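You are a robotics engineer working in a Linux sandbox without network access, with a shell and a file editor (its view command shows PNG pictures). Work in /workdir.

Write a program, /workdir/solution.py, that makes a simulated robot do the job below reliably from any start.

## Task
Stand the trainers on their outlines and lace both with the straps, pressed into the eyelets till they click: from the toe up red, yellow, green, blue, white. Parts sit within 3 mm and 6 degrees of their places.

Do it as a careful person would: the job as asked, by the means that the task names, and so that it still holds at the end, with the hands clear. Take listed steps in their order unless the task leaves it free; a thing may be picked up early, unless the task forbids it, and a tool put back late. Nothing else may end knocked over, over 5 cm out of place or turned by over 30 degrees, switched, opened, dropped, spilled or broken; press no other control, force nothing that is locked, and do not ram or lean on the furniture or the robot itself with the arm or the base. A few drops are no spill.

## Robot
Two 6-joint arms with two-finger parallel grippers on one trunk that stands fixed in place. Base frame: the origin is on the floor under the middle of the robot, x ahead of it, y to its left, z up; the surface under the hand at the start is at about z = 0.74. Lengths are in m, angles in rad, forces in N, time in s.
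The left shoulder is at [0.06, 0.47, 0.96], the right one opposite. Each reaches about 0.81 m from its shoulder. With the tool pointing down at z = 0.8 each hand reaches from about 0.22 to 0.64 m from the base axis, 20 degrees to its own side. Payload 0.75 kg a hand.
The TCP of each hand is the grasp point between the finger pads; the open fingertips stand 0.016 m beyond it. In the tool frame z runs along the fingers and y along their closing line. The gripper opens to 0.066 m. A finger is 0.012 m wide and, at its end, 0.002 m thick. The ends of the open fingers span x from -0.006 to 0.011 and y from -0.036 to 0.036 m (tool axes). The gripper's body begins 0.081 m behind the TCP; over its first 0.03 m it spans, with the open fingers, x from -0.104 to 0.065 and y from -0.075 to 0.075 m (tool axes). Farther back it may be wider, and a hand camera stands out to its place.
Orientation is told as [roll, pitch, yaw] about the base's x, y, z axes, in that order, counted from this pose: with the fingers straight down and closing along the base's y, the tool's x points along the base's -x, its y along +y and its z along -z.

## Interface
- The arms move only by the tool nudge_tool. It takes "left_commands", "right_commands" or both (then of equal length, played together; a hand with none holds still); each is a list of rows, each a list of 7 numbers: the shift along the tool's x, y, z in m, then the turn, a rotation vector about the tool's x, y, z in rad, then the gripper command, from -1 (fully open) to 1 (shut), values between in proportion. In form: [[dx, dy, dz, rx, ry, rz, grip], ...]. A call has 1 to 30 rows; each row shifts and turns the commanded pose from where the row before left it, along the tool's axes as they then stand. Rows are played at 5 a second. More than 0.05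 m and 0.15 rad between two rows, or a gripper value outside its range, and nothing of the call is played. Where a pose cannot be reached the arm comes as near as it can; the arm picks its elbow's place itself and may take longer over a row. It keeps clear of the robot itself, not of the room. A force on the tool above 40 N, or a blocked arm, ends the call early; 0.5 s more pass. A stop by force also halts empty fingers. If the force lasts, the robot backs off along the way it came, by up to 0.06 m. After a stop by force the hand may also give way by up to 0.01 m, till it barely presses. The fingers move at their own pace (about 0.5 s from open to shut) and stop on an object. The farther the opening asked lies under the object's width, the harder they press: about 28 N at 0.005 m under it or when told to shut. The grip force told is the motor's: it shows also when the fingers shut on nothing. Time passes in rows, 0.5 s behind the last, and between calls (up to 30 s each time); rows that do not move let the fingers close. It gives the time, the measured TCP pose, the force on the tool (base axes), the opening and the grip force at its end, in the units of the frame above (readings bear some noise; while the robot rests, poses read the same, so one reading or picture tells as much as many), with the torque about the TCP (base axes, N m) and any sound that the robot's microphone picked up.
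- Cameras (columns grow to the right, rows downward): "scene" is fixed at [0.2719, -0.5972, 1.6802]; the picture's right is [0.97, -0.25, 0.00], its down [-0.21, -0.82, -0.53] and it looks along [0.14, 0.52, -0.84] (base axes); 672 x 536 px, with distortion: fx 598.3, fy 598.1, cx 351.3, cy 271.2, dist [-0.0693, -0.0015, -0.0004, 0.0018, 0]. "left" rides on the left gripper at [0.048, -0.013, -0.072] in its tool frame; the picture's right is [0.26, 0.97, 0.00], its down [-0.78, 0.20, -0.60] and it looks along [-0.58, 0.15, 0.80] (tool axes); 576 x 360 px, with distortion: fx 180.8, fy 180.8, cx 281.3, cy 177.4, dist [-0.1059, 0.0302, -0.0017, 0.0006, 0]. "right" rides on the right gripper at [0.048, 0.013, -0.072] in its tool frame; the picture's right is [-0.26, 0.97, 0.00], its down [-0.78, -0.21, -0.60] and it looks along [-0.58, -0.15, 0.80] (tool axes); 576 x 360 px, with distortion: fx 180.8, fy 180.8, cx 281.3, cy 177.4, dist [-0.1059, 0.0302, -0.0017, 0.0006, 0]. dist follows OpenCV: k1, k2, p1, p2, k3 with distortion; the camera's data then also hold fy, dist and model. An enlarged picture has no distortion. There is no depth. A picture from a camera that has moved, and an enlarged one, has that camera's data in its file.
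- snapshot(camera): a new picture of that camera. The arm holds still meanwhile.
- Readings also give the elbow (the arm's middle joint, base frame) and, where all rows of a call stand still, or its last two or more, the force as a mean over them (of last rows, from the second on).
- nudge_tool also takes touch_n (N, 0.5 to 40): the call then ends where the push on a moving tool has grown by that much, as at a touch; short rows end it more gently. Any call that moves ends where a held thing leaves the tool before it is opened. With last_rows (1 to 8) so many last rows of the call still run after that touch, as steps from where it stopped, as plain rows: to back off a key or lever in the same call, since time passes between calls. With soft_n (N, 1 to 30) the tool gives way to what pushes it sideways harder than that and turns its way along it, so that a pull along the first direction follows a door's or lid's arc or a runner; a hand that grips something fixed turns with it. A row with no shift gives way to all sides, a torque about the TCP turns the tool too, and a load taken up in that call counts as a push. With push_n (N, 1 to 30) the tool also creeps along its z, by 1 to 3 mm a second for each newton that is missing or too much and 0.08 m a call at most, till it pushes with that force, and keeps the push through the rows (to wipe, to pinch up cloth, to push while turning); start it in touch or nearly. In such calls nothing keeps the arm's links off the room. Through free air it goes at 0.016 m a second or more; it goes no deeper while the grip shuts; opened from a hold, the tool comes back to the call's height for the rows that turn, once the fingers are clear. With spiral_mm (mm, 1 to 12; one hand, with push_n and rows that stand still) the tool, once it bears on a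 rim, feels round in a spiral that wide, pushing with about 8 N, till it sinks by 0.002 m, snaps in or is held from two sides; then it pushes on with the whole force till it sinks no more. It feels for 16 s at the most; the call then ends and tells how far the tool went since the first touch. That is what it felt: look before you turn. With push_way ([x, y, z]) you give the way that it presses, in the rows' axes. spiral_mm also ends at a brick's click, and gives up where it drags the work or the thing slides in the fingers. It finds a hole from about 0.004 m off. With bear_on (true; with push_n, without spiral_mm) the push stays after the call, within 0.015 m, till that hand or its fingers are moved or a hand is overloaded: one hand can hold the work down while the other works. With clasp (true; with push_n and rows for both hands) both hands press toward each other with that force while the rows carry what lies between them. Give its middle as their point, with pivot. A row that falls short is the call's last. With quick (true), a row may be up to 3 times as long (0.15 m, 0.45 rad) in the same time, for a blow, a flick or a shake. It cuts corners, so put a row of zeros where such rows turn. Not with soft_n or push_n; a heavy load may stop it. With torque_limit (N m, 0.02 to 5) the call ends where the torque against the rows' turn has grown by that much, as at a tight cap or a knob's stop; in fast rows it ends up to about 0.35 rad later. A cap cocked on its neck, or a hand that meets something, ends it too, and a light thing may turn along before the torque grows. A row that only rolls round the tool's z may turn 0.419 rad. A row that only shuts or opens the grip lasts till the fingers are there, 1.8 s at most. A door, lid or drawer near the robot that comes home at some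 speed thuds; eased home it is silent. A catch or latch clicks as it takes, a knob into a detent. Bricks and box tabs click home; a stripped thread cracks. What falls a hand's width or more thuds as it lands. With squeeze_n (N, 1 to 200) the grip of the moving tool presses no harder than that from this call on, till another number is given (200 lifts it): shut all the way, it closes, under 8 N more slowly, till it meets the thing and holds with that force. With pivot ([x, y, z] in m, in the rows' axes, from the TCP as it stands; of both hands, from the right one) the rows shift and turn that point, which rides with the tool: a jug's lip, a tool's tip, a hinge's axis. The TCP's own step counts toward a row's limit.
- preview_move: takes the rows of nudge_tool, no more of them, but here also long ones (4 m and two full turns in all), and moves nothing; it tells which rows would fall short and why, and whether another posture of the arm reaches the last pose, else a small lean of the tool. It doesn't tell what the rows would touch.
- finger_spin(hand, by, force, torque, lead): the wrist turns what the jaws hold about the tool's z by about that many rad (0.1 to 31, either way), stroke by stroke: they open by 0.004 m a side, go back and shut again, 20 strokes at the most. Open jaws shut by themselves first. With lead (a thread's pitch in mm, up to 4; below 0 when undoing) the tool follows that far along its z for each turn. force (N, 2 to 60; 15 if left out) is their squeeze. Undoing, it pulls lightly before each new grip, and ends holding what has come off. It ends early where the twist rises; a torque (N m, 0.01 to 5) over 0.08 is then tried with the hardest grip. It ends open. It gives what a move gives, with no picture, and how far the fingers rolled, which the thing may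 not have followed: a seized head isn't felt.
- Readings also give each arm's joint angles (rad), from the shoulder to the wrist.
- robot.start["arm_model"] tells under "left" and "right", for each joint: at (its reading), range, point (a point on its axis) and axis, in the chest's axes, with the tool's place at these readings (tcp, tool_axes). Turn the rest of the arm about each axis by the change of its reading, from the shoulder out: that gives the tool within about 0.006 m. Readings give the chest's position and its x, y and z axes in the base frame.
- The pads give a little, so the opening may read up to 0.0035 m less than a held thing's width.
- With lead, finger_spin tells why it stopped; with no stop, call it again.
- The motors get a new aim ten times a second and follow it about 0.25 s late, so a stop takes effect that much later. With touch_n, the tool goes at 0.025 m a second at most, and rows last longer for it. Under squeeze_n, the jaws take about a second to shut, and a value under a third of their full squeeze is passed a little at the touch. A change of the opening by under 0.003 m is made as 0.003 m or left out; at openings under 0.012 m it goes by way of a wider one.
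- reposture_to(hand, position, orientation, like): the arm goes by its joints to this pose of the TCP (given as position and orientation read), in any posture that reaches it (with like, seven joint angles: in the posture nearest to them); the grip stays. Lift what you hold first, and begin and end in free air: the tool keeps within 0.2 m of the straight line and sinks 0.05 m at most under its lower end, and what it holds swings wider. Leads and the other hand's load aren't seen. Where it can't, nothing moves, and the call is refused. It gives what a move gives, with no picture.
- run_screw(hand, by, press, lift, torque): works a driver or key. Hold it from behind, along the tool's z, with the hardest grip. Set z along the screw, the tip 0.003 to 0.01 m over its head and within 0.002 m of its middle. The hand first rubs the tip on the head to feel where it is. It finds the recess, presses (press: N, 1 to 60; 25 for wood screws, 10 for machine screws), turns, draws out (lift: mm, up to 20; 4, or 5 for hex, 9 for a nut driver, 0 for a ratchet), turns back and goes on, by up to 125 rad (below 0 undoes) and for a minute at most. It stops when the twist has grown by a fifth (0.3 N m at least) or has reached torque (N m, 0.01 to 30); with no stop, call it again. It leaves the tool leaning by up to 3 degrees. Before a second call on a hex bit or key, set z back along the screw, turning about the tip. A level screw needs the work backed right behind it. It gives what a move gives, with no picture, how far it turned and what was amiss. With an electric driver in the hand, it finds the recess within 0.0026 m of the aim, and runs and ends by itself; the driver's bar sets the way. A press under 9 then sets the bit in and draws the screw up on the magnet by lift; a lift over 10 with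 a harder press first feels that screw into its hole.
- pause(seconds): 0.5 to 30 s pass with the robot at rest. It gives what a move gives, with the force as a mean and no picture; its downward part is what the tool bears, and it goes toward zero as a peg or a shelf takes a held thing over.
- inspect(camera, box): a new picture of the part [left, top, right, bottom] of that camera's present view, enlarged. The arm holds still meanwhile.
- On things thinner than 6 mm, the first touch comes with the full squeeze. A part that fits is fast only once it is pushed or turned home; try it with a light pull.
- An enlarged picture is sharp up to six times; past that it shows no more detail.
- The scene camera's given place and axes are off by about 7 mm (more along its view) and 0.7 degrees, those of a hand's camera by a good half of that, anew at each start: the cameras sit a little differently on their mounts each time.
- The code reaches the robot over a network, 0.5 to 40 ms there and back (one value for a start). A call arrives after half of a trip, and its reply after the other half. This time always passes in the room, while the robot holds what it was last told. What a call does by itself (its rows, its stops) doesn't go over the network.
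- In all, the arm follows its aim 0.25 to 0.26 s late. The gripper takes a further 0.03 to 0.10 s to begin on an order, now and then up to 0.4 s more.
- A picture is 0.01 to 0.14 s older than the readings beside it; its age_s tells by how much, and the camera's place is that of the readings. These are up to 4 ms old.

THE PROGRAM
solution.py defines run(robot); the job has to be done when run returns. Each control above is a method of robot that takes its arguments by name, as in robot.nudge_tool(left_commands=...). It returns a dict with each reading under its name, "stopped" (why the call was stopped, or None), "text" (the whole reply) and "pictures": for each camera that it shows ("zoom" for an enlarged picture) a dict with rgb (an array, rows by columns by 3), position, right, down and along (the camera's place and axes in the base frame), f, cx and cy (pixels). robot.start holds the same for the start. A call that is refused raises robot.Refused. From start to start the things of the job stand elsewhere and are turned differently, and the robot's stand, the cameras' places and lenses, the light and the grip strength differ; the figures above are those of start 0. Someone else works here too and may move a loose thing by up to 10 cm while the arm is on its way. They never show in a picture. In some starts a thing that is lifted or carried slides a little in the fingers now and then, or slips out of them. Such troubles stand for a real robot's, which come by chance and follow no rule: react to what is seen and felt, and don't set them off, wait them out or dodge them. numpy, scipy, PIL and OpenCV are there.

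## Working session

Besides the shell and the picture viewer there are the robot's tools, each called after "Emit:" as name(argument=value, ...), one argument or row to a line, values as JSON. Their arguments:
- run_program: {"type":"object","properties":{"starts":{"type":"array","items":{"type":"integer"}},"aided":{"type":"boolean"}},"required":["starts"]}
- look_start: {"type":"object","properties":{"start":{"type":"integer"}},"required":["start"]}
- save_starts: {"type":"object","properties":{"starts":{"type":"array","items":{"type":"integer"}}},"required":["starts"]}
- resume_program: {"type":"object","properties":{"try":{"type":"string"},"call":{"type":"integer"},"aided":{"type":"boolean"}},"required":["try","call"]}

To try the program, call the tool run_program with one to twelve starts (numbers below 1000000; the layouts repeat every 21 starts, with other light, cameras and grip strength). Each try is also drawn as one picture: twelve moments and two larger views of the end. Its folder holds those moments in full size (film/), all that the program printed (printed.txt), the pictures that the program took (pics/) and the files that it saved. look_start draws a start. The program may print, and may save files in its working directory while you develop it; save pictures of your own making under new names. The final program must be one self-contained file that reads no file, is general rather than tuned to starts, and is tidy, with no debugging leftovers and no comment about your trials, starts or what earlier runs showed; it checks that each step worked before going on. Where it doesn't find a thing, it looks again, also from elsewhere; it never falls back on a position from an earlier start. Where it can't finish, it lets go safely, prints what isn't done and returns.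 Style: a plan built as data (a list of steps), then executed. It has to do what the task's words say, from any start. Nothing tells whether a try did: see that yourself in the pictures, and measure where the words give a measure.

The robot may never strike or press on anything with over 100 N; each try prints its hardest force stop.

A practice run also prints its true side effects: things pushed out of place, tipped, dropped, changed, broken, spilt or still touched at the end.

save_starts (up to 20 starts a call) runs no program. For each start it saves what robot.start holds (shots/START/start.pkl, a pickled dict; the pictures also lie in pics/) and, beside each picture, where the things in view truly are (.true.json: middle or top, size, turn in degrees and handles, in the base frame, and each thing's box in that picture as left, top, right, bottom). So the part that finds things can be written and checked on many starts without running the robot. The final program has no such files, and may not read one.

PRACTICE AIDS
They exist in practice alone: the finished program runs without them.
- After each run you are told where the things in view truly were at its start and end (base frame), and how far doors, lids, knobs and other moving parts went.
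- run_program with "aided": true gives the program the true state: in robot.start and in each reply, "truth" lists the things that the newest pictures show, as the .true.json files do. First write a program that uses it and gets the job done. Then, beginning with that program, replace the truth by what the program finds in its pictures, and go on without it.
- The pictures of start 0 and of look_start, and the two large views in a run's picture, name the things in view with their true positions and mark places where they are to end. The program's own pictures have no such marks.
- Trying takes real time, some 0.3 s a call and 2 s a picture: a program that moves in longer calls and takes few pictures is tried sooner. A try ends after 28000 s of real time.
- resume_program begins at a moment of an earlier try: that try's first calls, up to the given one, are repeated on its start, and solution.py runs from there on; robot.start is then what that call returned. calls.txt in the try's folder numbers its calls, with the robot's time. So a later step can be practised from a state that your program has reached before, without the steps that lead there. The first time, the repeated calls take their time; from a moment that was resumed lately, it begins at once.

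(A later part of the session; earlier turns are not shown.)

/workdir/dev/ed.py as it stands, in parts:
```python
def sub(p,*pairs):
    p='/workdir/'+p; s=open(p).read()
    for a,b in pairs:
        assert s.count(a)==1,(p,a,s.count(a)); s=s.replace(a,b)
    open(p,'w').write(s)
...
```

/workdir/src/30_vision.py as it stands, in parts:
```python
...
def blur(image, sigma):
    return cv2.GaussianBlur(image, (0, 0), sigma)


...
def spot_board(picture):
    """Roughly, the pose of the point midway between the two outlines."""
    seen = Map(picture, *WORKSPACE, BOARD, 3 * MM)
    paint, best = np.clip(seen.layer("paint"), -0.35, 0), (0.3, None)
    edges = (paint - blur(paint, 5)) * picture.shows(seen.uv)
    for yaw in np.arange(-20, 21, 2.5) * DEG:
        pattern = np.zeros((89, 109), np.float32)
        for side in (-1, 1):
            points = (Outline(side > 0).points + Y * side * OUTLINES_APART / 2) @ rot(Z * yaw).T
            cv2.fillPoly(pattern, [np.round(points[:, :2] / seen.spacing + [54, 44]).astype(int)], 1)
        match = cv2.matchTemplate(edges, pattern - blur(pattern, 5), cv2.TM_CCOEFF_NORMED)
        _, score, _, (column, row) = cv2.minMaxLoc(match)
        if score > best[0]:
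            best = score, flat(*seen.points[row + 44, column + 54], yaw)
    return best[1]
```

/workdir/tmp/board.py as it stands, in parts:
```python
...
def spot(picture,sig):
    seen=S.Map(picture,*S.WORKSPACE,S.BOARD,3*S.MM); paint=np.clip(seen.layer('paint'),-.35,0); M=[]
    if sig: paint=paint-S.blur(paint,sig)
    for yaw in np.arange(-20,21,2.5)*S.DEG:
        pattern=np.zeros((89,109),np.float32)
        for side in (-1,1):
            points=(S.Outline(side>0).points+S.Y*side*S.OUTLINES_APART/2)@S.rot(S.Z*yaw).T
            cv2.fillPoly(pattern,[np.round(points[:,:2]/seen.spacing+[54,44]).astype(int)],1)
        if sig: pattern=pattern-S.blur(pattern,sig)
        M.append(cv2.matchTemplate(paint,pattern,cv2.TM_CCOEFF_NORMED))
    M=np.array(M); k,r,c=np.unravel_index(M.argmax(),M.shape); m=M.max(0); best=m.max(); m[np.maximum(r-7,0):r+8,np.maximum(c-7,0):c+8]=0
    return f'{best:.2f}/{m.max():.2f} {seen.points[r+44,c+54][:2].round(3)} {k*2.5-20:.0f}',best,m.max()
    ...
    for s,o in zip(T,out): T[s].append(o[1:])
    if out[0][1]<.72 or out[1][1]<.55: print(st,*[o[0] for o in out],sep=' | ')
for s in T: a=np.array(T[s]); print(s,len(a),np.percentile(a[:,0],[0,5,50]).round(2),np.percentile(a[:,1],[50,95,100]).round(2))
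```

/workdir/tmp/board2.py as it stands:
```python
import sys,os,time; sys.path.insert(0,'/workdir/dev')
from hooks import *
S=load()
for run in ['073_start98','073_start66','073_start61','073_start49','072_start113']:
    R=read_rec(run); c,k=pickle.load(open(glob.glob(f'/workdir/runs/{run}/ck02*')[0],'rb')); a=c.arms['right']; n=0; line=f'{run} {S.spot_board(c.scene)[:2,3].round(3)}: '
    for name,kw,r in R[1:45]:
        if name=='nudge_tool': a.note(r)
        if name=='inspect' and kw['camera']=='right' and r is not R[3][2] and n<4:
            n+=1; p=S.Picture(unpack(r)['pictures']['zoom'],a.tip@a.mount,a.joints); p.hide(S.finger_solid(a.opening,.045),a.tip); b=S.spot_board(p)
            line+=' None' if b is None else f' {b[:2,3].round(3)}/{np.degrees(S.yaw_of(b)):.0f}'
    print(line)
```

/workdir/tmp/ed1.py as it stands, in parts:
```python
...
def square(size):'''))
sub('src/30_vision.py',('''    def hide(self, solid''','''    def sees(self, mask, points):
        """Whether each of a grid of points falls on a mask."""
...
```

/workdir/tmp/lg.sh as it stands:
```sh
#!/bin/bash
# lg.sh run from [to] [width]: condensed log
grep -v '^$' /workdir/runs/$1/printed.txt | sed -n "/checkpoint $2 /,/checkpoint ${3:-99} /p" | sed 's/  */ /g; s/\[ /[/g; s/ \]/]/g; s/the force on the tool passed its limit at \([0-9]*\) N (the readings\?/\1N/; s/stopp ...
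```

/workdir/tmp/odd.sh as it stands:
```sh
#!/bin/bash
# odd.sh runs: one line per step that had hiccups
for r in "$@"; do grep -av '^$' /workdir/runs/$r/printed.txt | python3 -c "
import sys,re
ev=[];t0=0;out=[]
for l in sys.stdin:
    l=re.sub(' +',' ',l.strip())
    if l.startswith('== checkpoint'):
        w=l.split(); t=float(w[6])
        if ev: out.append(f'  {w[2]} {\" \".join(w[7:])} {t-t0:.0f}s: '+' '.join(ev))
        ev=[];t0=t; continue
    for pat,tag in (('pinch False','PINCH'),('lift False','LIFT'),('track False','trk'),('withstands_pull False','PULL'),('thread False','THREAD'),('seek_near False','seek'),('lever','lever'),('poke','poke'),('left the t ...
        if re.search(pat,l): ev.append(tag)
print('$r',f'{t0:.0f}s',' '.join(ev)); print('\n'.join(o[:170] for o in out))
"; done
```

```bash
cd /workdir; python3 - <<'E'
import sys; sys.path.insert(0,'dev')
from ed import *
sub('src/30_vision.py',
('(0.3, None)','(0.05, None)'),
('''        match = cv2.matchTemplate(edges, pattern - blur(pattern, 5), cv2.TM_CCOEFF_NORMED)
''','''        pattern -= blur(pattern, 5)
        match = cv2.matchTemplate(edges, pattern / (pattern ** 2).sum(), cv2.TM_CCORR)
'''))
E
python3 tmp/board2.py; sed -i 's/M.append(cv2.matchTemplate(paint,pattern,cv2.TM_CCOEFF_NORMED))/M.append(cv2.matchTemplate(paint,pattern\/(pattern**2).sum(),cv2.TM_CCORR) if sig else cv2.matchTemplate(paint,pattern,cv2.TM_CCOEFF_NORMED))/; s/if out\[0\]\[1\]<.72 or out\[1\]\[1\]<.55:/if out[2][1]<1.5*out[2][2] or out[2][0][10:20]!=out[0][0][10:20] and 0:/' tmp/board.py; python3 tmp/board.py; bash tmp/odd.sh 073_start{66,61,76,117,101,44,48,49}
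```

```text
073_start98 [0.597 0.01 ]:  [ 0.543 -0.041]/0 [ 0.546 -0.032]/0 [ 0.549 -0.032]/2 [ 0.537 -0.038]/0
073_start66 [ 0.564 -0.032]:  [ 0.564 -0.029]/-2 [ 0.564 -0.032]/-2 [ 0.561 -0.032]/-2 [ 0.561 -0.032]/-2
073_start61 [ 0.558 -0.014]:  [ 0.57  -0.035]/0 [ 0.564 -0.044]/0 [ 0.561 -0.044]/0 [ 0.573 -0.038]/0
073_start49 [0.549 0.028]:  [0.555 0.031]/2 [0.561 0.034]/0 [0.564 0.034]/0 [0.552 0.034]/0
072_start113 [ 0.57  -0.008]:  [ 0.546 -0.023]/-2 [ 0.561 -0.02 ]/-2 [ 0.558 -0.02 ]/0 [ 0.543 -0.026]/-2
0 69 [0.68 0.8  0.92] [0.66 0.71 0.74]
3 69 [0.12 0.14 0.19] [0.08 0.09 0.1 ]
5 69 [0.16 0.2  0.25] [0.13 0.15 0.15]
073_start66 776s 
  11 lace right yellow 82s: stop stop
  15 lace right blue 79s: stop
  17 lace right white 124s: PINCH trk PINCH
073_start61 880s 
  4 stand left 43s: LEFT stop
  9 lace right red 83s: stop
  11 lace right yellow 55s: PULL
  15 lace right blue 74s: stop
  17 lace right white 168s: stop PINCH PINCH trk PINCH trk PINCH
073_start76 984s 
  12 lace left green 48s: stop
  14 lace left blue 40s: stop
  17 lace right white 206s: PULL
073_start117 937s 
  12 lace left green 120s: seek seek seek seek seek seek seek seek seek seek seek seek
  13 lace right green 70s: stop
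  14 lace left blue 108s: stop LIFT trk PINCH
  15 lace right blue 79s: stop
  16 lace left white 129s: seek seek seek seek LIFT stop stop stop blind
073_start101 949s 
  9 lace right red 92s: trk PINCH stop PULL
  12 lace left green 90s: seek seek
  14 lace left blue 43s: stop stop
  16 lace left white 156s: seek seek trk PINCH seek seek trk PINCH seek seek seek seek seek seek seek seek
073_start44 702s 

073_start48 869s 
  9 lace right red 47s: PULL
  12 lace left green 97s: seek seek
  17 lace right white 111s: PULL stop
073_start49 868s 
  11 lace right yellow 59s: PULL
  12 lace left green 84s: PULL
  13 lace right green 83s: PULL
  14 lace left blue 86s: PULL
  16 lace left white 53s: stop blind blind blind
```

```bash
cd /workdir; bash tmp/lg.sh 073_start61 16 17 135 | grep -v "measure\|ease\|confirm False\|is_free" | head -48; echo; bash tmp/lg.sh 073_start101 15 16 135 | grep -v "measure\|ease\|confirm False\|is_free" | head -48
```

```text
== checkpoint 16 call 584 t 687.5 lace left white
692s scene_hints white strap of the right trainer [[(0.566), (0.366)], [(0.57), (0.47)], [(0.759), (0.476)], [(0.592), (0.544)]]
699s confirm True sup 0.88/168 [0.564 0.372 0.744] yaw166 up[0.25 0.97 0.01]
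 grasp S-pin slant105 lean0 flip-1 askew15 trouble 0.37 kerb 0.4 jams 0
704s track True sup 0.86/229 [-2.4 4.6 -46.5] [-0.9 0.4 0.3]
705s track True sup 0.86/227 [-2.2 0.4 -24.7] [0.1 -1. 0.]
706s track True sup 0.89/240 [-1.5 0.8 -15.5] [-0.1 -0.8 -0.]
708s track True sup 0.88/236 [-1.4 0.9 -15.7] [-0.4 -0.6 0.1]
711s note left stop r1 42N F [-9.7 2.3 1.4]
712s pinch False w0.0
719s confirm True sup 0.88/164 [0.564 0.372 0.744] yaw166 up[0.25 0.97 0.01]
 grasp S-pin slant105 lean0 flip1 askew15 trouble 0.24 kerb -0.7 jams 0
725s track True sup 0.79/168 [-1.1 -2.9 -43.9] [-0. -1.1 -0.3]
726s track True sup 0.76/88 [0.4 -0.1 -24.6] [0.8 -0.7 0.4]
727s track True sup 0.67/69 [-1.4 -2.1 -13.3] [-0.5 -1.1 -0.7]
728s track True sup 0.72/58 [-0.7 1.1 -5.5] [-0.5 -1. -0.3]
730s pinch False w0.0
738s confirm True sup 0.87/167 [0.558 0.374 0.744] yaw163 up[0.29 0.96 0.01]
 grasp S-pin slant105 lean0 flip1 askew15 trouble 0.18 kerb -0.2 jams 0
744s track True sup 0.78/159 [2. -2.4 -45.3] [0.6 -1.1 0.]
745s track True sup 0.71/73 [3.1 0.7 -25.1] [1. -0.6 1.]
746s track True sup 0.72/69 [0.1 -0.9 -12.4] [-0.4 -0.9 -0.4]
749s pinch True w1.4
751s check_hold True w1.5 sup 0.20/10 [0. 0. 0.] [0. 0. 0.]
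751s lift True w1.5
762s check_hold True w1.5 sup 0.07/4 [0. 0. 0.] [0. 0. 0.]
767s put_aside True [0.412 0.182 0.744] yaw-160 up[-0.34 0.94 0.]
 grasp L-ends slant54 lean0 flip1 askew0 trouble 0.00 kerb -99.0 jams 0
772s track False sup 0.35/100 [-0.2 2. -47.] [0.2 -0.1 0.4]
772s pinch False w25.7
779s confirm True sup 0.93/166 [0.416 0.179 0.745] yaw-153 up[-0.46 0.89 0.03]
 grasp L-ends slant54 lean0 flip-1 askew0 trouble 0.01 kerb -50.0 jams 0
784s track True sup 0.81/212 [-1.5 0.7 -43.9] [0.1 1.3 -0.]
785s track True sup 0.86/196 [-1.4 1.5 -24.1] [0.2 0.7 0.1]
786s track False sup 0.21/63 [-0.3 0.4 -13.5] [-0.2 -0.1 0.2]
786s pinch False w25.7
790s confirm True sup 0.92/165 [0.416 0.179 0.745] yaw-153 up[-0.45 0.89 0.04]
 grasp S-hgt slant90 lean0 flip1 askew0 trouble 0.00 kerb -50.0 jams 0
795s track True sup 0.93/157 [0.4 -0.7 -46.2] [-0.4 0.2 0.4]
796s track True sup 0.88/153 [-1.1 0.3 -24.] [-0.2 -0.4 -0.3]
798s track True sup 0.87/149 [-1.2 1. -13.7] [-0.3 -0.4 -0.3]
800s pinch True w9.9
802s check_hold True w9.9 sup 0.70/96 [1.6 0.2 0.] [0.7 0.5 -0.2]
802s lift True w9.9
815s check_hold True w9.9 sup 0.84/114 [1.7 0.3 0.1] [1.9 0.2 -0.]
820s put_aside True [0.349 0.182 0.744] yaw-0 up[-0. -1. -0.01]
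 grasp L-ends slant54 lean0 flip1 askew0 trouble 0.00 kerb -99.0 jams 0
826s track True sup 0.91/265 [-0.7 -1.5 -43.] [-0.6 2.3 -0.6]

== checkpoint 15 call 569 t 692.8 lace right blue
698s scene_hints white strap of the left trainer [[(0.48), (-0.42)], [(0.532), (-0.42)], [(0.394), (-0.656)], [(0.756), (-0.126)]]
704s has_ends False
704s has_ends False
704s has_ends False
704s seek_near False [0.48 -0.42 0.756]
711s scene_hints white strap of the left trainer [[(0.481), (-0.421)], [(0.532), (-0.42)], [(0.411), (-0.669)], [(0.508), (-0.706)]]
720s has_ends False
720s has_ends False
720s has_ends False
720s seek_near False [0.481 -0.421 0.756]
724s has_ends False
724s confirm True sup 0.64/89 [0.564 -0.406 0.756] yaw0 up[0.01 -0.03 1.]
 grasp L-ends slant54 lean0 flip1 askew0 trouble 0.01 kerb -9.7 jams 0
731s track False sup 0.22/69 [1.2 3.2 -48.] [-0.4 0.3 0.6]
731s pinch False w27.2
736s seek_near False [0.564 -0.406 0.74]
744s scene_hints white strap of the left trainer [[(0.48), (-0.42)], [(0.553), (-0.42)], [(0.411), (-0.671)], [(0.756), (-0.127)]]
753s has_ends False
753s seek_near False [0.48 -0.42 0.756]
756s has_ends False
756s confirm True sup 0.60/88 [0.573 -0.406 0.753] yaw0 up[0.01 -0.04 1.]
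 grasp L-ends slant46 lean0 flip-1 askew0 trouble 0.07 kerb -7.0 jams 0
762s track False sup 0.25/62 [1. -2.3 -47.7] [0.4 0.3 0.3]
762s pinch False w27.2
768s seek_near False [0.573 -0.406 0.74]
775s scene_hints white strap of the left trainer [[(0.48), (-0.42)], [(0.553), (-0.42)], [(0.395), (-0.657)], [(0.756), (-0.126)]]
784s has_ends False
784s has_ends False
784s has_ends False
784s seek_near False [0.48 -0.42 0.756]
788s has_ends False
788s has_ends False
788s has_ends False
788s seek_near False [0.553 -0.42 0.756]
792s seek_near False [0.395 -0.657 0.757]
797s seek_near False [0.676 -0.279 0.741]
799s seek_near False [0.637 -0.449 0.741]
802s has_ends False
802s seek_near False [0.487 -0.429 0.741]
805s seek_near False [0.486 -0.269 0.741]
807s confirm True sup 0.75/164 [0.289 -0.28 0.743] yaw144 up[0.58 0.81 0.]
 grasp L-ends slant60 lean0 flip1 askew0 trouble 0.18 kerb -50.0 jams 0
812s track True sup 0.94/276 [-3. -3.2 -42.7] [1. 1.9 -0.3]
813s track True sup 0.93/276 [-1.1 -1.3 -23.6] [0.6 1.5 -0.2]
814s track True sup 0.91/266 [-0.4 -1.7 -14.] [0.3 0.3 -0.]
816s track True sup 0.93/272 [-1.1 -1.5 -10.2] [0.3 -0.1 -0.1]
818s pinch True w15.2
```

```bash
cd /workdir; for r in 66 61 76 117 101 44 48 49; do echo $r $(grep -a "way_home" runs/073_start$r/printed.txt | sed 's/s way_home//; s/  */ /g' | tr '\n' ' '); done
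```

```text
66 618 [ 1. -1.4] 618 [ 1. -1.4] 622 [ 0.5 -0.6] 741 [ 0.4 -1.3] 741 [ 0.4 -1.3] 746 [0.2 0.2]
61 677 [1.4 0.9] 677 [1.4 0.9] 680 [1.2 1.3] 680 [1.2 1.3] 683 [ 1.1 -0.1] 850 [-0.1 -1.3]
76 748 [0.9 0.6] 949 [ 1.3 -0.9] 949 [ 1.3 -0.9] 954 [ 0.9 -0.4]
117 802 [1.6 2.1] 802 [1.6 2.1] 807 [1.9 1.5] 807 [1.9 1.5] 812 [1.7 0.7] 812 [1.7 0.7] 817 [ 0.7 -0.2] 898 [-0.1 -1.7] 898 [-0.1 -1.7] 902 [-0.1 -1.9] 902 [-0.1 -1.9] 907 [ 0.1 -1.1]
101 837 [2.2 0.2] 837 [2.2 0.2] 842 [0.6 0.6] 919 [0.7 0.3]
44 583 [0.7 1.3] 583 [0.7 1.3] 588 [1.1 2. ] 588 [1.1 2. ] 593 [0.6 0.3] 666 [ 1.3 -1. ] 666 [ 1.3 -1. ] 672 [ 0.7 -0.6]
48 728 [0.7 0.6] 824 [ 0.7 -1.7] 824 [ 0.7 -1.7] 829 [ 0.7 -2. ] 829 [ 0.7 -2. ] 834 [ 0.8 -2.1] 834 [ 0.8 -2.1] 839 [-0. -1.8] 839 [-0. -1.8]
49 736 [ 2. -1.] 736 [ 2. -1.] 740 [ 2.2 -0.7] 740 [ 2.2 -0.7] 744 [ 3.6 -0.1] 744 [ 3.6 -0.1] 747 [ 3. -0.8] 747 [ 3. -0.8] 827 [ 2.4 -0.5] 827 [ 2.4 -0.5] 832 [ 1.5 -1. ] 832 [ 1.5 -1. ] 836 [ 1.1 -1.4] 836 [ 1.1 -1.4] 839 [ 0.1 -0.4]
```

Emit:
run_program(
  starts=[98,131,134,51,52,53,57,58,63],
)

```text
start 98: the program ran to its end; ended at 1079 s after 954 calls; force stops 1, the hardest at 40 N; side effects: none; picture: runs/074_start98/film.png
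truly, at the start (base frame, m): washed left trainer middle [0.558, -0.249, 0.801], turned 88.0 degrees; washed right trainer middle [0.586, 0.19, 0.801], turned 91.0 degrees; red lace strap middle [0.525, -0.363, 0.757], turned -90.0 degrees; yellow lace strap middle [0.605, -0.363, 0.757], turned -90.0 degrees; green lace strap middle [0.487, -0.361, 0.758], turned 119.0 degrees; blue lace strap middle [0.69, -0.392, 0.744], turned 66.0 degrees; white lace strap middle [0.334, -0.233, 0.744], turned 56.0 degrees; red lace strap middle [0.64, 0.316, 0.744], turned -55.0 degrees; yellow lace strap middle [0.268, 0.18, 0.744], turned 51.0 degrees; green lace strap middle [0.634, 0.395, 0.744], turned 1.0 degrees; blue lace strap middle [0.332, 0.034, 0.744], turned -90.0 degrees; white lace strap middle [0.525, 0.303, 0.757], turned -90.0 degrees; tongue of the washed left trainer middle [0.56, -0.252, 0.828], turned to -0.0 degrees (shut 0.0, open 50.0); tongue of the washed right trainer middle [0.588, 0.191, 0.828], turned to -0.0 degrees (shut 0.0, open 50.0); pleated air filter middle [0.435, -0.53, 0.75], turned -90.0 degrees; blue foam bottle middle [0.53, 0.415, 0.793], turned -90.0 degrees
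truly, at the end (base frame, m): washed left trainer middle [0.558, -0.098, 0.813], turned 89.0 degrees; washed right trainer middle [0.56, 0.037, 0.813], turned 90.0 degrees; red lace strap middle [0.524, -0.099, 0.836], turned 88.0 degrees; yellow lace strap middle [0.54, -0.099, 0.845], turned 88.0 degrees; green lace strap middle [0.473, -0.361, 0.757], turned 119.0 degrees; blue lace strap middle [0.69, -0.392, 0.744], turned 66.0 degrees; white lace strap middle [0.334, -0.233, 0.744], turned 56.0 degrees; red lace strap middle [0.526, 0.039, 0.836], turned 91.0 degrees; yellow lace strap middle [0.542, 0.039, 0.845], turned 91.0 degrees; green lace strap middle [0.634, 0.395, 0.744], turned 1.0 degrees; blue lace strap middle [0.332, 0.034, 0.744], turned -90.0 degrees; white lace strap middle [0.525, 0.303, 0.757], turned -90.0 degrees
truly, parts that move: tongue of the washed left trainer turns from 0 (shut) to 50 (open) degrees: -0 at the start, -0 to -0 on the way, -0 at the end; tongue of the washed right trainer turns from 0 (shut) to 50 (open) degrees: -0 at the start, -0 to -0 on the way, -0 at the end

start 131: the program ran to its end; ended at 991 s after 822 calls; force stops 13, the hardest at 40 N; side effects: none; picture: runs/074_start131/film.png
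truly, at the start (base frame, m): washed left trainer middle [0.592, -0.227, 0.801], turned 90.0 degrees; washed right trainer middle [0.588, 0.183, 0.801], turned 90.0 degrees; red lace strap middle [0.68, -0.34, 0.744], turned -115.0 degrees; yellow lace strap middle [0.605, -0.363, 0.757], turned -90.0 degrees; green lace strap middle [0.385, -0.236, 0.744], turned -45.0 degrees; blue lace strap middle [0.512, -0.359, 0.758], turned -96.0 degrees; white lace strap middle [0.485, -0.363, 0.757], turned -90.0 degrees; red lace strap middle [0.666, 0.317, 0.744], turned -172.0 degrees; yellow lace strap middle [0.388, 0.356, 0.744], turned -154.0 degrees; green lace strap middle [0.623, 0.379, 0.744], turned -180.0 degrees; blue lace strap middle [0.352, 0.25, 0.744], turned 124.0 degrees; white lace strap middle [0.525, 0.303, 0.757], turned -90.0 degrees; tongue of the washed left trainer middle [0.593, -0.229, 0.828], turned to -0.0 degrees (shut 0.0, open 50.0); cartridge cap middle [0.6, -0.457, 0.753], turned -90.0 degrees; pleated air filter middle [0.435, -0.53, 0.75], turned -90.0 degrees; filter grille middle [0.518, -0.53, 0.747], turned -90.0 degrees
truly, at the end (base frame, m): washed left trainer middle [0.559, -0.098, 0.813], turned 91.0 degrees; washed right trainer middle [0.56, 0.036, 0.813], turned 90.0 degrees; red lace strap middle [0.525, -0.1, 0.836], turned 90.0 degrees; yellow lace strap middle [0.541, -0.1, 0.845], turned -89.0 degrees; green lace strap middle [0.557, -0.1, 0.854], turned 90.0 degrees; blue lace strap middle [0.573, -0.099, 0.863], turned -89.0 degrees; white lace strap middle [0.589, -0.099, 0.87], turned -89.0 degrees; red lace strap middle [0.526, 0.038, 0.836], turned 90.0 degrees; yellow lace strap middle [0.542, 0.038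, 0.845], turned -90.0 degrees; green lace strap middle [0.558, 0.038, 0.854], turned 91.0 degrees; blue lace strap middle [0.574, 0.038, 0.863], turned 90.0 degrees; white lace strap middle [0.59, 0.038, 0.87], turned 90.0 degrees
truly, parts that move: tongue of the washed left trainer turns from 0 (shut) to 50 (open) degrees: -0 at the start, -0 to -0 on the way, -0 at the end; tongue of the washed right trainer turns from 0 (shut) to 50 (open) degrees: -0 at the start, -0 to -0 on the way, -0 at the end

start 134: the program ran to its end; ended at 1120 s after 922 calls; force stops 2, the hardest at 40 N; side effects: none; picture: runs/074_start134/film.png
truly, at the start (base frame, m): washed left trainer middle [0.575, -0.244, 0.801], turned 93.0 degrees; washed right trainer middle [0.56, 0.186, 0.801], turned 90.0 degrees; red lace strap middle [0.716, -0.356, 0.744], turned 4.0 degrees; yellow lace strap middle [0.605, -0.363, 0.757], turned -90.0 degrees; green lace strap middle [0.445, -0.363, 0.757], turned -90.0 degrees; blue lace strap middle [0.294, -0.264, 0.744], turned 7.0 degrees; white lace strap middle [0.332, -0.173, 0.744], turned 120.0 degrees; red lace strap middle [0.302, 0.11, 0.744], turned -96.0 degrees; yellow lace strap middle [0.351, 0.099, 0.744], turned -88.0 degrees; blue lace strap middle [0.469, 0.275, 0.757], turned -172.0 degrees; white lace strap middle [0.326, 0.298, 0.744], turned 130.0 degrees; tongue of the washed left trainer middle [0.576, -0.246, 0.828], turned to -0.0 degrees (shut 0.0, open 50.0); tongue of the washed right trainer middle [0.562, 0.187, 0.828], turned to -0.0 degrees (shut 0.0, open 50.0); pleated air filter middle [0.435, -0.53, 0.75], turned -90.0 degrees; cartridge cap middle [0.6, -0.457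, 0.753], turned -90.0 degrees; filter grille middle [0.518, -0.53, 0.747], turned -90.0 degrees
truly, at the end (base frame, m): washed left trainer middle [0.558, -0.097, 0.813], turned 89.0 degrees; washed right trainer middle [0.561, 0.037, 0.813], turned 91.0 degrees; red lace strap middle [0.524, -0.098, 0.836], turned 88.0 degrees; yellow lace strap middle [0.54, -0.099, 0.845], turned -92.0 degrees; green lace strap middle [0.556, -0.099, 0.854], turned -92.0 degrees; blue lace strap middle [0.572, -0.099, 0.863], turned 88.0 degrees; white lace strap middle [0.588, -0.1, 0.87], turned 90.0 degrees; red lace strap middle [0.527, 0.038, 0.836], turned 91.0 degrees; yellow lace strap middle [0.543, 0.039, 0.845], turned 91.0 degrees; green lace strap middle [0.559, 0.039, 0.854], turned 92.0 degrees; blue lace strap middle [0.575, 0.04, 0.863], turned -89.0 degrees; white lace strap middle [0.591, 0.04, 0.87], turned 92.0 degrees
truly, parts that move: tongue of the washed left trainer turns from 0 (shut) to 50 (open) degrees: -0 at the start, -0 to -0 on the way, -0 at the end; tongue of the washed right trainer turns from 0 (shut) to 50 (open) degrees: -0 at the start, -0 to -0 on the way, -0 at the end

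start 51: the program ran to its end; ended at 910 s after 805 calls; force stops 2, the hardest at 40 N; side effects: none; picture: runs/074_start51/film.png
truly, at the start (base frame, m): washed left trainer middle [0.578, -0.243, 0.801], turned 91.0 degrees; washed right trainer middle [0.484, 0.175, 0.801], turned 91.0 degrees; red lace strap middle [0.356, -0.37, 0.744], turned -39.0 degrees; yellow lace strap middle [0.605, -0.363, 0.757], turned -90.0 degrees; green lace strap middle [0.412, -0.403, 0.744], turned -94.0 degrees; blue lace strap middle [0.565, -0.363, 0.757], turned -90.0 degrees; white lace strap middle [0.323, -0.008, 0.744], turned 71.0 degrees; red lace strap middle [0.407, 0.289, 0.744], turned 72.0 degrees; yellow lace strap middle [0.527, 0.359, 0.744], turned -11.0 degrees; green lace strap middle [0.681, 0.212, 0.744], turned -147.0 degrees; blue lace strap middle [0.689, 0.295, 0.744], turned -137.0 degrees; white lace strap middle [0.302, 0.303, 0.744], turned 51.0 degrees; tongue of the washed right trainer middle [0.486, 0.176, 0.828], turned to -0.0 degrees (shut 0.0, open 50.0); tongue of the washed left trainer middle [0.58, -0.245, 0.828], turned to -0.0 degrees (shut 0.0, open 50.0); cartridge cap middle [0.6, -0.457, 0.753], turned -90.0 degrees; pleated air filter middle [0.435, -0.53, 0.75], turned -90.0 degrees
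truly, at the end (base frame, m): washed left trainer middle [0.559, -0.097, 0.813], turned 89.0 degrees; washed right trainer middle [0.558, 0.038, 0.813], turned 91.0 degrees; red lace strap middle [0.525, -0.098, 0.836], turned 88.0 degrees; yellow lace strap middle [0.541, -0.098, 0.845], turned -92.0 degrees; green lace strap middle [0.557, -0.099, 0.854], turned 88.0 degrees; blue lace strap middle [0.573, -0.099, 0.863], turned -92.0 degrees; white lace strap middle [0.589, -0.099, 0.87], turned 89.0 degrees; red lace strap middle [0.524, 0.039, 0.836], turned 91.0 degrees; yellow lace strap middle [0.54, 0.04, 0.845], turned 92.0 degrees; green lace strap middle [0.556, 0.04, 0.854], turned 91.0 degrees; blue lace strap middle [0.572, 0.04, 0.863], turned 91.0 degrees; white lace strap middle [0.588, 0.041, 0.87], turned 91.0 degrees
truly, parts that move: tongue of the washed right trainer turns from 0 (shut) to 50 (open) degrees: -0 at the start, -0 to -0 on the way, -0 at the end; tongue of the washed left trainer turns from 0 (shut) to 50 (open) degrees: -0 at the start, -0 to -0 on the way, -0 at the end

start 52: the program ran to its end; ended at 796 s after 674 calls; force stops 3, the hardest at 40 N; side effects: none; picture: runs/074_start52/film.png
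truly, at the start (base frame, m): washed left trainer middle [0.601, -0.229, 0.801], turned 87.0 degrees; washed right trainer middle [0.564, 0.162, 0.801], turned 86.0 degrees; red lace strap middle [0.28, -0.135, 0.744], turned 88.0 degrees; yellow lace strap middle [0.281, -0.341, 0.744], turned -105.0 degrees; green lace strap middle [0.726, -0.369, 0.744], turned 77.0 degrees; blue lace strap middle [0.565, -0.363, 0.757], turned -90.0 degrees; white lace strap middle [0.485, -0.363, 0.757], turned -90.0 degrees; red lace strap middle [0.314, 0.329, 0.744], turned 154.0 degrees; yellow lace strap middle [0.284, 0.189, 0.744], turned 77.0 degrees; green lace strap middle [0.618, 0.358, 0.744], turned -175.0 degrees; blue lace strap middle [0.351, 0.027, 0.744], turned -124.0 degrees; white lace strap middle [0.525, 0.303, 0.757], turned -90.0 degrees; tongue of the washed left trainer middle [0.603, -0.231, 0.828], turned to -0.0 degrees (shut 0.0, open 50.0); tongue of the washed right trainer middle [0.566, 0.163, 0.828], turned to -0.0 degrees (shut 0.0, open 50.0); pleated air filter middle [0.435, -0.53, 0.75], turned -90.0 degrees; cartridge cap middle [0.6, -0.457, 0.753], turned -90.0 degrees
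truly, at the end (base frame, m): washed left trainer middle [0.558, -0.097, 0.813], turned 89.0 degrees; washed right trainer middle [0.558, 0.038, 0.813], turned 90.0 degrees; red lace strap middle [0.524, -0.098, 0.836], turned 88.0 degrees; yellow lace strap middle [0.54, -0.099, 0.845], turned 88.0 degrees; green lace strap middle [0.556, -0.099, 0.854], turned 88.0 degrees; blue lace strap middle [0.572, -0.099, 0.863], turned -91.0 degrees; white lace strap middle [0.588, -0.1, 0.87], turned -93.0 degrees; red lace strap middle [0.524, 0.039, 0.836], turned 91.0 degrees; yellow lace strap middle [0.54, 0.04, 0.845], turned 91.0 degrees; green lace strap middle [0.556, 0.04, 0.854], turned 90.0 degrees; blue lace strap middle [0.572, 0.04, 0.863], turned 90.0 degrees; white lace strap middle [0.588, 0.04, 0.87], turned 90.0 degrees
truly, parts that move: tongue of the washed left trainer turns from 0 (shut) to 50 (open) degrees: -0 at the start, -0 to -0 on the way, -0 at the end; tongue of the washed right trainer turns from 0 (shut) to 50 (open) degrees: -0 at the start, -0 to -0 on the way, -0 at the end

start 53: the program ran to its end; ended at 791 s after 654 calls; force stops 2, the hardest at 40 N; side effects: none; picture: runs/074_start53/film.png
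truly, at the start (base frame, m): washed left trainer middle [0.554, -0.229, 0.801], turned 94.0 degrees; washed right trainer middle [0.573, 0.173, 0.801], turned 90.0 degrees; red lace strap middle [0.345, -0.16, 0.744], turned 77.0 degrees; yellow lace strap middle [0.353, -0.24, 0.744], turned -59.0 degrees; green lace strap middle [0.445, -0.363, 0.757], turned -90.0 degrees; blue lace strap middle [0.699, -0.344, 0.744], turned 26.0 degrees; white lace strap middle [0.285, -0.25, 0.744], turned 90.0 degrees; red lace strap middle [0.632, 0.397, 0.744], turned -28.0 degrees; yellow lace strap middle [0.3, 0.312, 0.744], turned -1.0 degrees; green lace strap middle [0.72, 0.305, 0.744], turned 90.0 degrees; blue lace strap middle [0.247, 0.183, 0.744], turned 60.0 degrees; white lace strap middle [0.525, 0.303, 0.757], turned -90.0 degrees; tongue of the washed right trainer middle [0.575, 0.174, 0.828], turned to -0.0 degrees (shut 0.0, open 50.0); tongue of the washed left trainer middle [0.555, -0.231, 0.828], turned to -0.0 degrees (shut 0.0, open 50.0); blue foam bottle middle [0.53, 0.415, 0.793], turned -90.0 degrees; green foam bottle middle [0.53, 0.505, 0.793], turned -90.0 degrees
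truly, at the end (base frame, m): washed left trainer middle [0.559, -0.097, 0.813], turned 90.0 degrees; washed right trainer middle [0.558, 0.038, 0.813], turned 91.0 degrees; red lace strap middle [0.525, -0.099, 0.836], turned 88.0 degrees; yellow lace strap middle [0.541, -0.099, 0.845], turned 89.0 degrees; green lace strap middle [0.557, -0.099, 0.854], turned 89.0 degrees; blue lace strap middle [0.573, -0.099, 0.863], turned 90.0 degrees; white lace strap middle [0.589, -0.099, 0.87], turned 89.0 degrees; red lace strap middle [0.524, 0.039, 0.836], turned 91.0 degrees; yellow lace strap middle [0.54, 0.039, 0.845], turned 92.0 degrees; green lace strap middle [0.556, 0.04, 0.854], turned 92.0 degrees; blue lace strap middle [0.572, 0.04, 0.863], turned 91.0 degrees; white lace strap middle [0.588, 0.04, 0.87], turned 93.0 degrees
truly, parts that move: tongue of the washed right trainer turns from 0 (shut) to 50 (open) degrees: -0 at the start, -0 to -0 on the way, -0 at the end; tongue of the washed left trainer turns from 0 (shut) to 50 (open) degrees: -0 at the start, -0 to -0 on the way, -0 at the end

start 57: the program ran to its end; ended at 859 s after 721 calls; force stops 5, the hardest at 40 N; side effects: none; picture: runs/074_start57/film.png
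truly, at the start (base frame, m): washed left trainer middle [0.577, -0.229, 0.801], turned 96.0 degrees; washed right trainer middle [0.562, 0.177, 0.801], turned 90.0 degrees; red lace strap middle [0.754, -0.36, 0.744], turned -131.0 degrees; yellow lace strap middle [0.637, -0.358, 0.744], turned -88.0 degrees; green lace strap middle [0.296, -0.241, 0.744], turned 141.0 degrees; blue lace strap middle [0.565, -0.363, 0.757], turned -90.0 degrees; white lace strap middle [0.485, -0.363, 0.757], turned -90.0 degrees; yellow lace strap middle [0.281, 0.265, 0.744], turned -7.0 degrees; green lace strap middle [0.684, 0.317, 0.744], turned 132.0 degrees; blue lace strap middle [0.319, 0.008, 0.744], turned 13.0 degrees; white lace strap middle [0.296, 0.189, 0.744], turned 130.0 degrees; tongue of the washed right trainer middle [0.563, 0.179, 0.828], turned to -0.0 degrees (shut 0.0, open 50.0); tongue of the washed left trainer middle [0.579, -0.231, 0.828], turned to -0.0 degrees (shut 0.0, open 50.0); pleated air filter middle [0.435, -0.53, 0.75], turned -90.0 degrees; filter grille middle [0.518, -0.53, 0.747], turned -90.0 degrees; cartridge cap middle [0.6, -0.457, 0.753], turned -90.0 degrees
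truly, at the end (base frame, m): washed left trainer middle [0.559, -0.099, 0.813], turned 90.0 degrees; washed right trainer middle [0.558, 0.037, 0.813], turned 90.0 degrees; red lace strap middle [0.524, -0.101, 0.836], turned 90.0 degrees; yellow lace strap middle [0.54, -0.101, 0.845], turned 89.0 degrees; green lace strap middle [0.556, -0.101, 0.854], turned 89.0 degrees; blue lace strap middle [0.572, -0.101, 0.863], turned -90.0 degrees; white lace strap middle [0.588, -0.101, 0.87], turned 89.0 degrees; red lace strap middle [0.524, 0.038, 0.836], turned 91.0 degrees; yellow lace strap middle [0.54, 0.039, 0.845], turned 92.0 degrees; green lace strap middle [0.556, 0.039, 0.854], turned 91.0 degrees; blue lace strap middle [0.572, 0.039, 0.863], turned 91.0 degrees; white lace strap middle [0.588, 0.039, 0.87], turned 90.0 degrees
truly, parts that move: tongue of the washed right trainer turns from 0 (shut) to 50 (open) degrees: -0 at the start, -0 to -0 on the way, -0 at the end; tongue of the washed left trainer turns from 0 (shut) to 50 (open) degrees: -0 at the start, -0 to -0 on the way, -0 at the end

start 58: the program ran to its end; ended at 917 s after 774 calls; force stops 1, the hardest at 40 N; side effects: none; picture: runs/074_start58/film.png
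truly, at the start (base frame, m): washed left trainer middle [0.595, -0.239, 0.801], turned 94.0 degrees; washed right trainer middle [0.583, 0.176, 0.801], turned 85.0 degrees; red lace strap middle [0.28, -0.306, 0.744], turned 10.0 degrees; yellow lace strap middle [0.378, -0.243, 0.744], turned 39.0 degrees; green lace strap middle [0.445, -0.363, 0.757], turned -90.0 degrees; blue lace strap middle [0.361, -0.411, 0.744], turned -87.0 degrees; white lace strap middle [0.689, -0.345, 0.744], turned -17.0 degrees; red lace strap middle [0.302, 0.028, 0.744], turned 139.0 degrees; yellow lace strap middle [0.646, 0.35, 0.744], turned -135.0 degrees; green lace strap middle [0.605, 0.303, 0.757], turned -90.0 degrees; white lace strap middle [0.382, 0.134, 0.744], turned -102.0 degrees; tongue of the washed left trainer middle [0.597, -0.241, 0.828], turned to -0.0 degrees (shut 0.0, open 50.0); tongue of the washed right trainer middle [0.585, 0.177, 0.828], turned to -0.0 degrees (shut 0.0, open 50.0); pleated air filter middle [0.435, -0.53, 0.75], turned -90.0 degrees; cartridge cap middle [0.6, -0.457, 0.753], turned -90.0 degrees; filter grille middle [0.518, -0.53, 0.747], turned -90.0 degrees
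truly, at the end (base frame, m): washed left trainer middle [0.559, -0.097, 0.813], turned 90.0 degrees; washed right trainer middle [0.558, 0.038, 0.813], turned 91.0 degrees; red lace strap middle [0.525, -0.099, 0.836], turned 89.0 degrees; yellow lace strap middle [0.541, -0.099, 0.845], turned 88.0 degrees; green lace strap middle [0.557, -0.1, 0.854], turned 89.0 degrees; blue lace strap middle [0.573, -0.1, 0.863], turned 89.0 degrees; white lace strap middle [0.589, -0.1, 0.87], turned 89.0 degrees; red lace strap middle [0.524, 0.039, 0.836], turned -89.0 degrees; yellow lace strap middle [0.54, 0.039, 0.845], turned 92.0 degrees; green lace strap middle [0.556, 0.04, 0.854], turned -88.0 degrees; blue lace strap middle [0.572, 0.04, 0.863], turned 92.0 degrees; white lace strap middle [0.588, 0.04, 0.87], turned 92.0 degrees
truly, parts that move: tongue of the washed left trainer turns from 0 (shut) to 50 (open) degrees: -0 at the start, -0 to -0 on the way, -0 at the end; tongue of the washed right trainer turns from 0 (shut) to 50 (open) degrees: -0 at the start, -0 to -0 on the way, -0 at the end

start 63: the program ran to its end; ended at 884 s after 771 calls; force stops 6, the hardest at 40 N; side effects: none; picture: runs/074_start63/film.png
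truly, at the start (base frame, m): washed left trainer middle [0.566, -0.241, 0.801], turned 89.0 degrees; washed right trainer middle [0.59, 0.174, 0.801], turned 87.0 degrees; red lace strap middle [0.525, -0.363, 0.757], turned -90.0 degrees; yellow lace strap middle [0.605, -0.363, 0.757], turned -90.0 degrees; green lace strap middle [0.697, -0.355, 0.744], turned -44.0 degrees; blue lace strap middle [0.339, -0.15, 0.744], turned -175.0 degrees; white lace strap middle [0.356, -0.347, 0.744], turned 43.0 degrees; red lace strap middle [0.286, 0.176, 0.744], turned -124.0 degrees; yellow lace strap middle [0.735, 0.288, 0.744], turned 64.0 degrees; green lace strap middle [0.307, 0.299, 0.744], turned -9.0 degrees; blue lace strap middle [0.485, 0.303, 0.757], turned -90.0 degrees; white lace strap middle [0.386, 0.144, 0.744], turned -74.0 degrees; tongue of the washed left trainer middle [0.568, -0.243, 0.828], turned to -0.0 degrees (shut 0.0, open 50.0); tongue of the washed right trainer middle [0.592, 0.175, 0.828], turned to -0.0 degrees (shut 0.0, open 50.0); cartridge cap middle [0.6, -0.457, 0.753], turned -90.0 degrees; pleated air filter middle [0.435, -0.53, 0.75], turned -90.0 degrees
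truly, at the end (base frame, m): washed left trainer middle [0.559, -0.097, 0.813], turned 89.0 degrees; washed right trainer middle [0.56, 0.037, 0.813], turned 90.0 degrees; red lace strap middle [0.525, -0.098, 0.836], turned 89.0 degrees; yellow lace strap middle [0.541, -0.099, 0.845], turned -93.0 degrees; green lace strap middle [0.557, -0.099, 0.854], turned 89.0 degrees; blue lace strap middle [0.573, -0.1, 0.863], turned 89.0 degrees; white lace strap middle [0.589, -0.1, 0.87], turned 89.0 degrees; red lace strap middle [0.526, 0.038, 0.836], turned 91.0 degrees; yellow lace strap middle [0.542, 0.039, 0.845], turned -89.0 degrees; green lace strap middle [0.558, 0.039, 0.854], turned 91.0 degrees; blue lace strap middle [0.574, 0.039, 0.863], turned -89.0 degrees; white lace strap middle [0.59, 0.039, 0.87], turned 91.0 degrees
truly, parts that move: tongue of the washed left trainer turns from 0 (shut) to 50 (open) degrees: -0 at the start, -0 to -0 on the way, -0 at the end; tongue of the washed right trainer turns from 0 (shut) to 50 (open) degrees: -0 at the start, -0 to -0 on the way, -0 at the end
```

```bash
cd /workdir; bash tmp/odd.sh 074_start{98,131,134,51,52,53,57,58,63} | cut -c1-260; bash tmp/lg.sh 074_start98 11 99 150 | grep -v "measure\|confirm False\|is_free\|track True\|scene_hints" | head -90
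```

```text
074_start98 466s seek seek seek seek PINCH PINCH PINCH PINCH PINCH LEFT stop LIFT PINCH PINCH LEFT stop LIFT PINCH LEFT stop PINCH PINCH stop LIFT PINCH FAILED LEFT stop LIFT LEFT stop LIFT LEFT stop LIFT LEFT stop LIFT LEFT stop LIFT LEFT stop LIFT PINCH PINC
  8 lace left red 154s: seek seek
074_start131 985s 
  10 lace left yellow 44s: stop
  11 lace right yellow 132s: stop trk PINCH
  13 lace right green 105s: POP PULL blind blind blind blind blind blind blind
  14 lace left blue 192s: stop LEFT stop LIFT stop stop LIFT stop stop lever stop LIFT stop stop lever stop LIFT poke
  16 lace left white 43s: stop
  17 lace right white 85s: stop
074_start134 1114s 
  13 lace right green 109s: seek seek seek PULL
  15 lace right blue 269s: LEFT stop LIFT LEFT stop LIFT LEFT stop LIFT LEFT stop LIFT LEFT stop LIFT LEFT stop LIFT LEFT stop LIFT lever trk PINCH PULL stop
  17 lace right white 185s: seek seek seek PULL PULL PULL PULL PULL THREAD stop
074_start51 904s 
  6 stand right 50s: TAKE
  8 lace left red 85s: seek seek seek seek
  10 lace left yellow 47s: stop
  13 lace right green 55s: PULL
  16 lace left white 144s: seek seek seek seek seek seek seek seek seek seek seek seek seek
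  17 lace right white 56s: stop
074_start52 790s 
  16 lace left white 61s: stop stop blind blind
  17 lace right white 86s: stop
074_start53 785s 
  10 lace left yellow 84s: PULL
  13 lace right green 91s: trk PINCH
  15 lace right blue 38s: stop
  16 lace left white 61s: stop
074_start57 852s 
  8 lace left red 64s: stop stop stop PULL
  11 lace right yellow 81s: stop
  14 lace left blue 51s: PULL
  19 inspect right 13s: stop
074_start58 912s 
  8 lace left red 86s: seek seek seek seek
  9 lace right red 194s: POP NOTSEATED NOTSEATED trk PINCH NOTSEATED PINCH NOTSEATED MEND
  10 lace left yellow 46s: trk PINCH
  17 lace right white 57s: stop
074_start63 878s 
  8 lace left red 85s: PULL
  11 lace right yellow 117s: LEFT stop LIFT LIFT THUD
  12 lace left green 44s: stop stop
  14 lace left blue 81s: stop
  15 lace right blue 82s: stop blind
  16 lace left white 114s: seek seek seek
  17 lace right white 49s: stop
  19 inspect right 13s: stop
== checkpoint 11 call 426 t 465.7 lace right yellow
478s seek_near False [0.691 -0.472 0.756]
495s seek_near False [0.685 -0.473 0.756]
497s seek_near False [0.688 -0.285 0.741]
499s seek_near False [0.646 -0.455 0.741]
502s confirm True sup 0.96/141 [0.496 -0.366 0.755] yaw118 up[-0.02 -0.01 1.]
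 grasp S-ends slant25 lean0 flip1 askew24 trouble 16.84 kerb -4.7 jams 0
514s pinch False w0.0
524s confirm True sup 0.96/131 [0.496 -0.365 0.754] yaw119 up[-0.01 -0.02 1.]
 grasp S-ends slant25 lean0 flip-1 askew15 trouble 5.14 kerb -4.1 jams 0
533s pinch False w0.0
536s ease 22 -> 27.1
539s confirm True sup 0.96/129 [0.496 -0.365 0.754] yaw119 up[-0. -0.01 1.]
 grasp S-ends slant25 lean0 flip-1 askew24 trouble 4.83 kerb -3.3 jams 0
550s pinch False w0.0
556s confirm True sup 0.95/130 [0.496 -0.365 0.754] yaw119 up[-0.01 -0.01 1.]
 grasp S-ends slant25 lean0 flip1 askew24 trouble 5.49 kerb -3.6 jams 0
569s pinch False w0.0
579s confirm True sup 0.96/130 [0.495 -0.365 0.754] yaw119 up[-0. -0.02 1.]
 grasp S-ends slant25 lean0 flip-1 askew15 trouble 5.12 kerb -3.7 jams 0
589s pinch False w0.0
592s ease 22 -> 23.1
596s confirm True sup 0.96/129 [0.496 -0.365 0.754] yaw119 up[-0. -0.01 1.]
 grasp S-wid slant-0 lean28 flip1 askew18 trouble 8.78 kerb -3.4 jams 0
608s pinch True w10.3
609s note right stop r5 the held thing left the tool F [-10.9 -0.5 0.6]
609s ease 30 -> 30.0
609s lift False w0.0
618s confirm True sup 0.96/129 [0.495 -0.365 0.754] yaw119 up[-0. -0.01 1.]
 grasp S-ends slant25 lean0 flip1 askew24 trouble 5.50 kerb -3.6 jams 1
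632s pinch False w0.0
642s confirm True sup 0.97/131 [0.495 -0.365 0.754] yaw119 up[-0. -0.02 1.]
 grasp S-wid slant-0 lean28 flip1 askew18 trouble 9.23 kerb -3.1 jams 1
655s pinch False w10.6
664s confirm True sup 0.97/130 [0.493 -0.365 0.754] yaw119 up[0.01 -0.02 1.]
 grasp S-ends slant25 lean0 flip-1 askew15 trouble 5.38 kerb -3.7 jams 1
674s pinch True w16.5
676s note right stop r3 the held thing left the tool F [-13.4 -1.8 0.5]
676s ease 33 -> 16.7
676s lift False w0.0
679s ease 22 -> 21.1
682s confirm True sup 0.96/129 [0.493 -0.365 0.754] yaw119 up[-0. -0.01 1.]
 grasp S-ends slant25 lean0 flip-1 askew15 trouble 5.74 kerb -3.7 jams 2
693s pinch False w0.0
694s note right stop r1 the held thing left the tool F [-7.1 -1.3 0.1]
696s ease 22 -> 20.3
699s confirm True sup 0.98/129 [0.493 -0.365 0.754] yaw119 up[0. -0.02 1.]
 grasp S-ends slant25 lean0 flip1 askew24 trouble 6.06 kerb -3.1 jams 2
714s pinch False w0.0
724s confirm True sup 0.95/130 [0.493 -0.365 0.754] yaw119 up[-0. -0.01 1.]
 grasp S-ends slant25 lean0 flip-1 askew15 trouble 5.45 kerb -3.7 jams 2
736s pinch False w0.0
739s ease 22 -> 21.5
742s confirm True sup 0.98/131 [0.493 -0.365 0.754] yaw119 up[-0. -0.01 1.]
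 grasp S-wid slant-0 lean28 flip1 askew18 trouble 9.90 kerb -2.9 jams 2
757s pinch True w10.3
758s note right stop r5 40N F [-16.3 -0.9 5.4]
758s ease 36 -> 14.4
758s lift False w0.0
767s confirm True sup 0.96/130 [0.492 -0.365 0.754] yaw119 up[0. -0.01 1.]
 grasp S-wid slant-0 lean28 flip1 askew18 trouble 10.18 kerb -3.0 jams 3
781s pinch False w0.0
ATTEMPT FAILED the green strap of the left trainer is not laced
790s confirm True sup 0.95/128 [0.492 -0.365 0.754] yaw119 up[-0.01 -0.01 1.]
 grasp S-wid slant-0 lean15 flip-1 askew10 trouble 13.42 kerb -4.9 jams 3
802s pinch True w9.9
805s note right stop r6 the held thing left the tool F [-6.6 -1. 0.2]
805s ease 39 -> 33.3
805s lift False w0.0
808s ease 24 -> 24.7
812s confirm True sup 0.94/127 [0.49 -0.365 0.754] yaw119 up[0.01 -0.01 1.]
 grasp S-wid slant-0 lean15 flip-1 askew10 trouble 13.77 kerb -4.8 jams 4
824s pinch True w9.9
826s note right stop r5 the held thing left the tool F [-7.3 -1.9 -0.8]
826s ease 42 -> 32.4
826s lift False w0.0
829s ease 24 -> 19.9
833s confirm True sup 0.96/129 [0.49 -0.365 0.754] yaw119 up[0.01 -0.02 1.]
 grasp S-wid slant-0 lean15 flip-1 askew10 trouble 13.73 kerb -4.8 jams 5
845s pinch True w9.9
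847s note right stop r6 the held thing left the tool F [-7.5 -1.7 -0.7]
847s ease 45 -> 37.6
847s lift False w0.0
850s ease 24 -> 21.1
854s confirm True sup 0.95/128 [0.488 -0.365 0.754] yaw119 up[0.02 -0.01 1.]
 grasp S-wid slant-0 lean15 flip-1 askew10 trouble 14.08 kerb -4.5 jams 6
866s pinch True w9.9
869s note right stop r6 the held thing left the tool F [-7.4 -1. -1.2]
869s ease 45 -> 40.7
869s lift False w0.0
```

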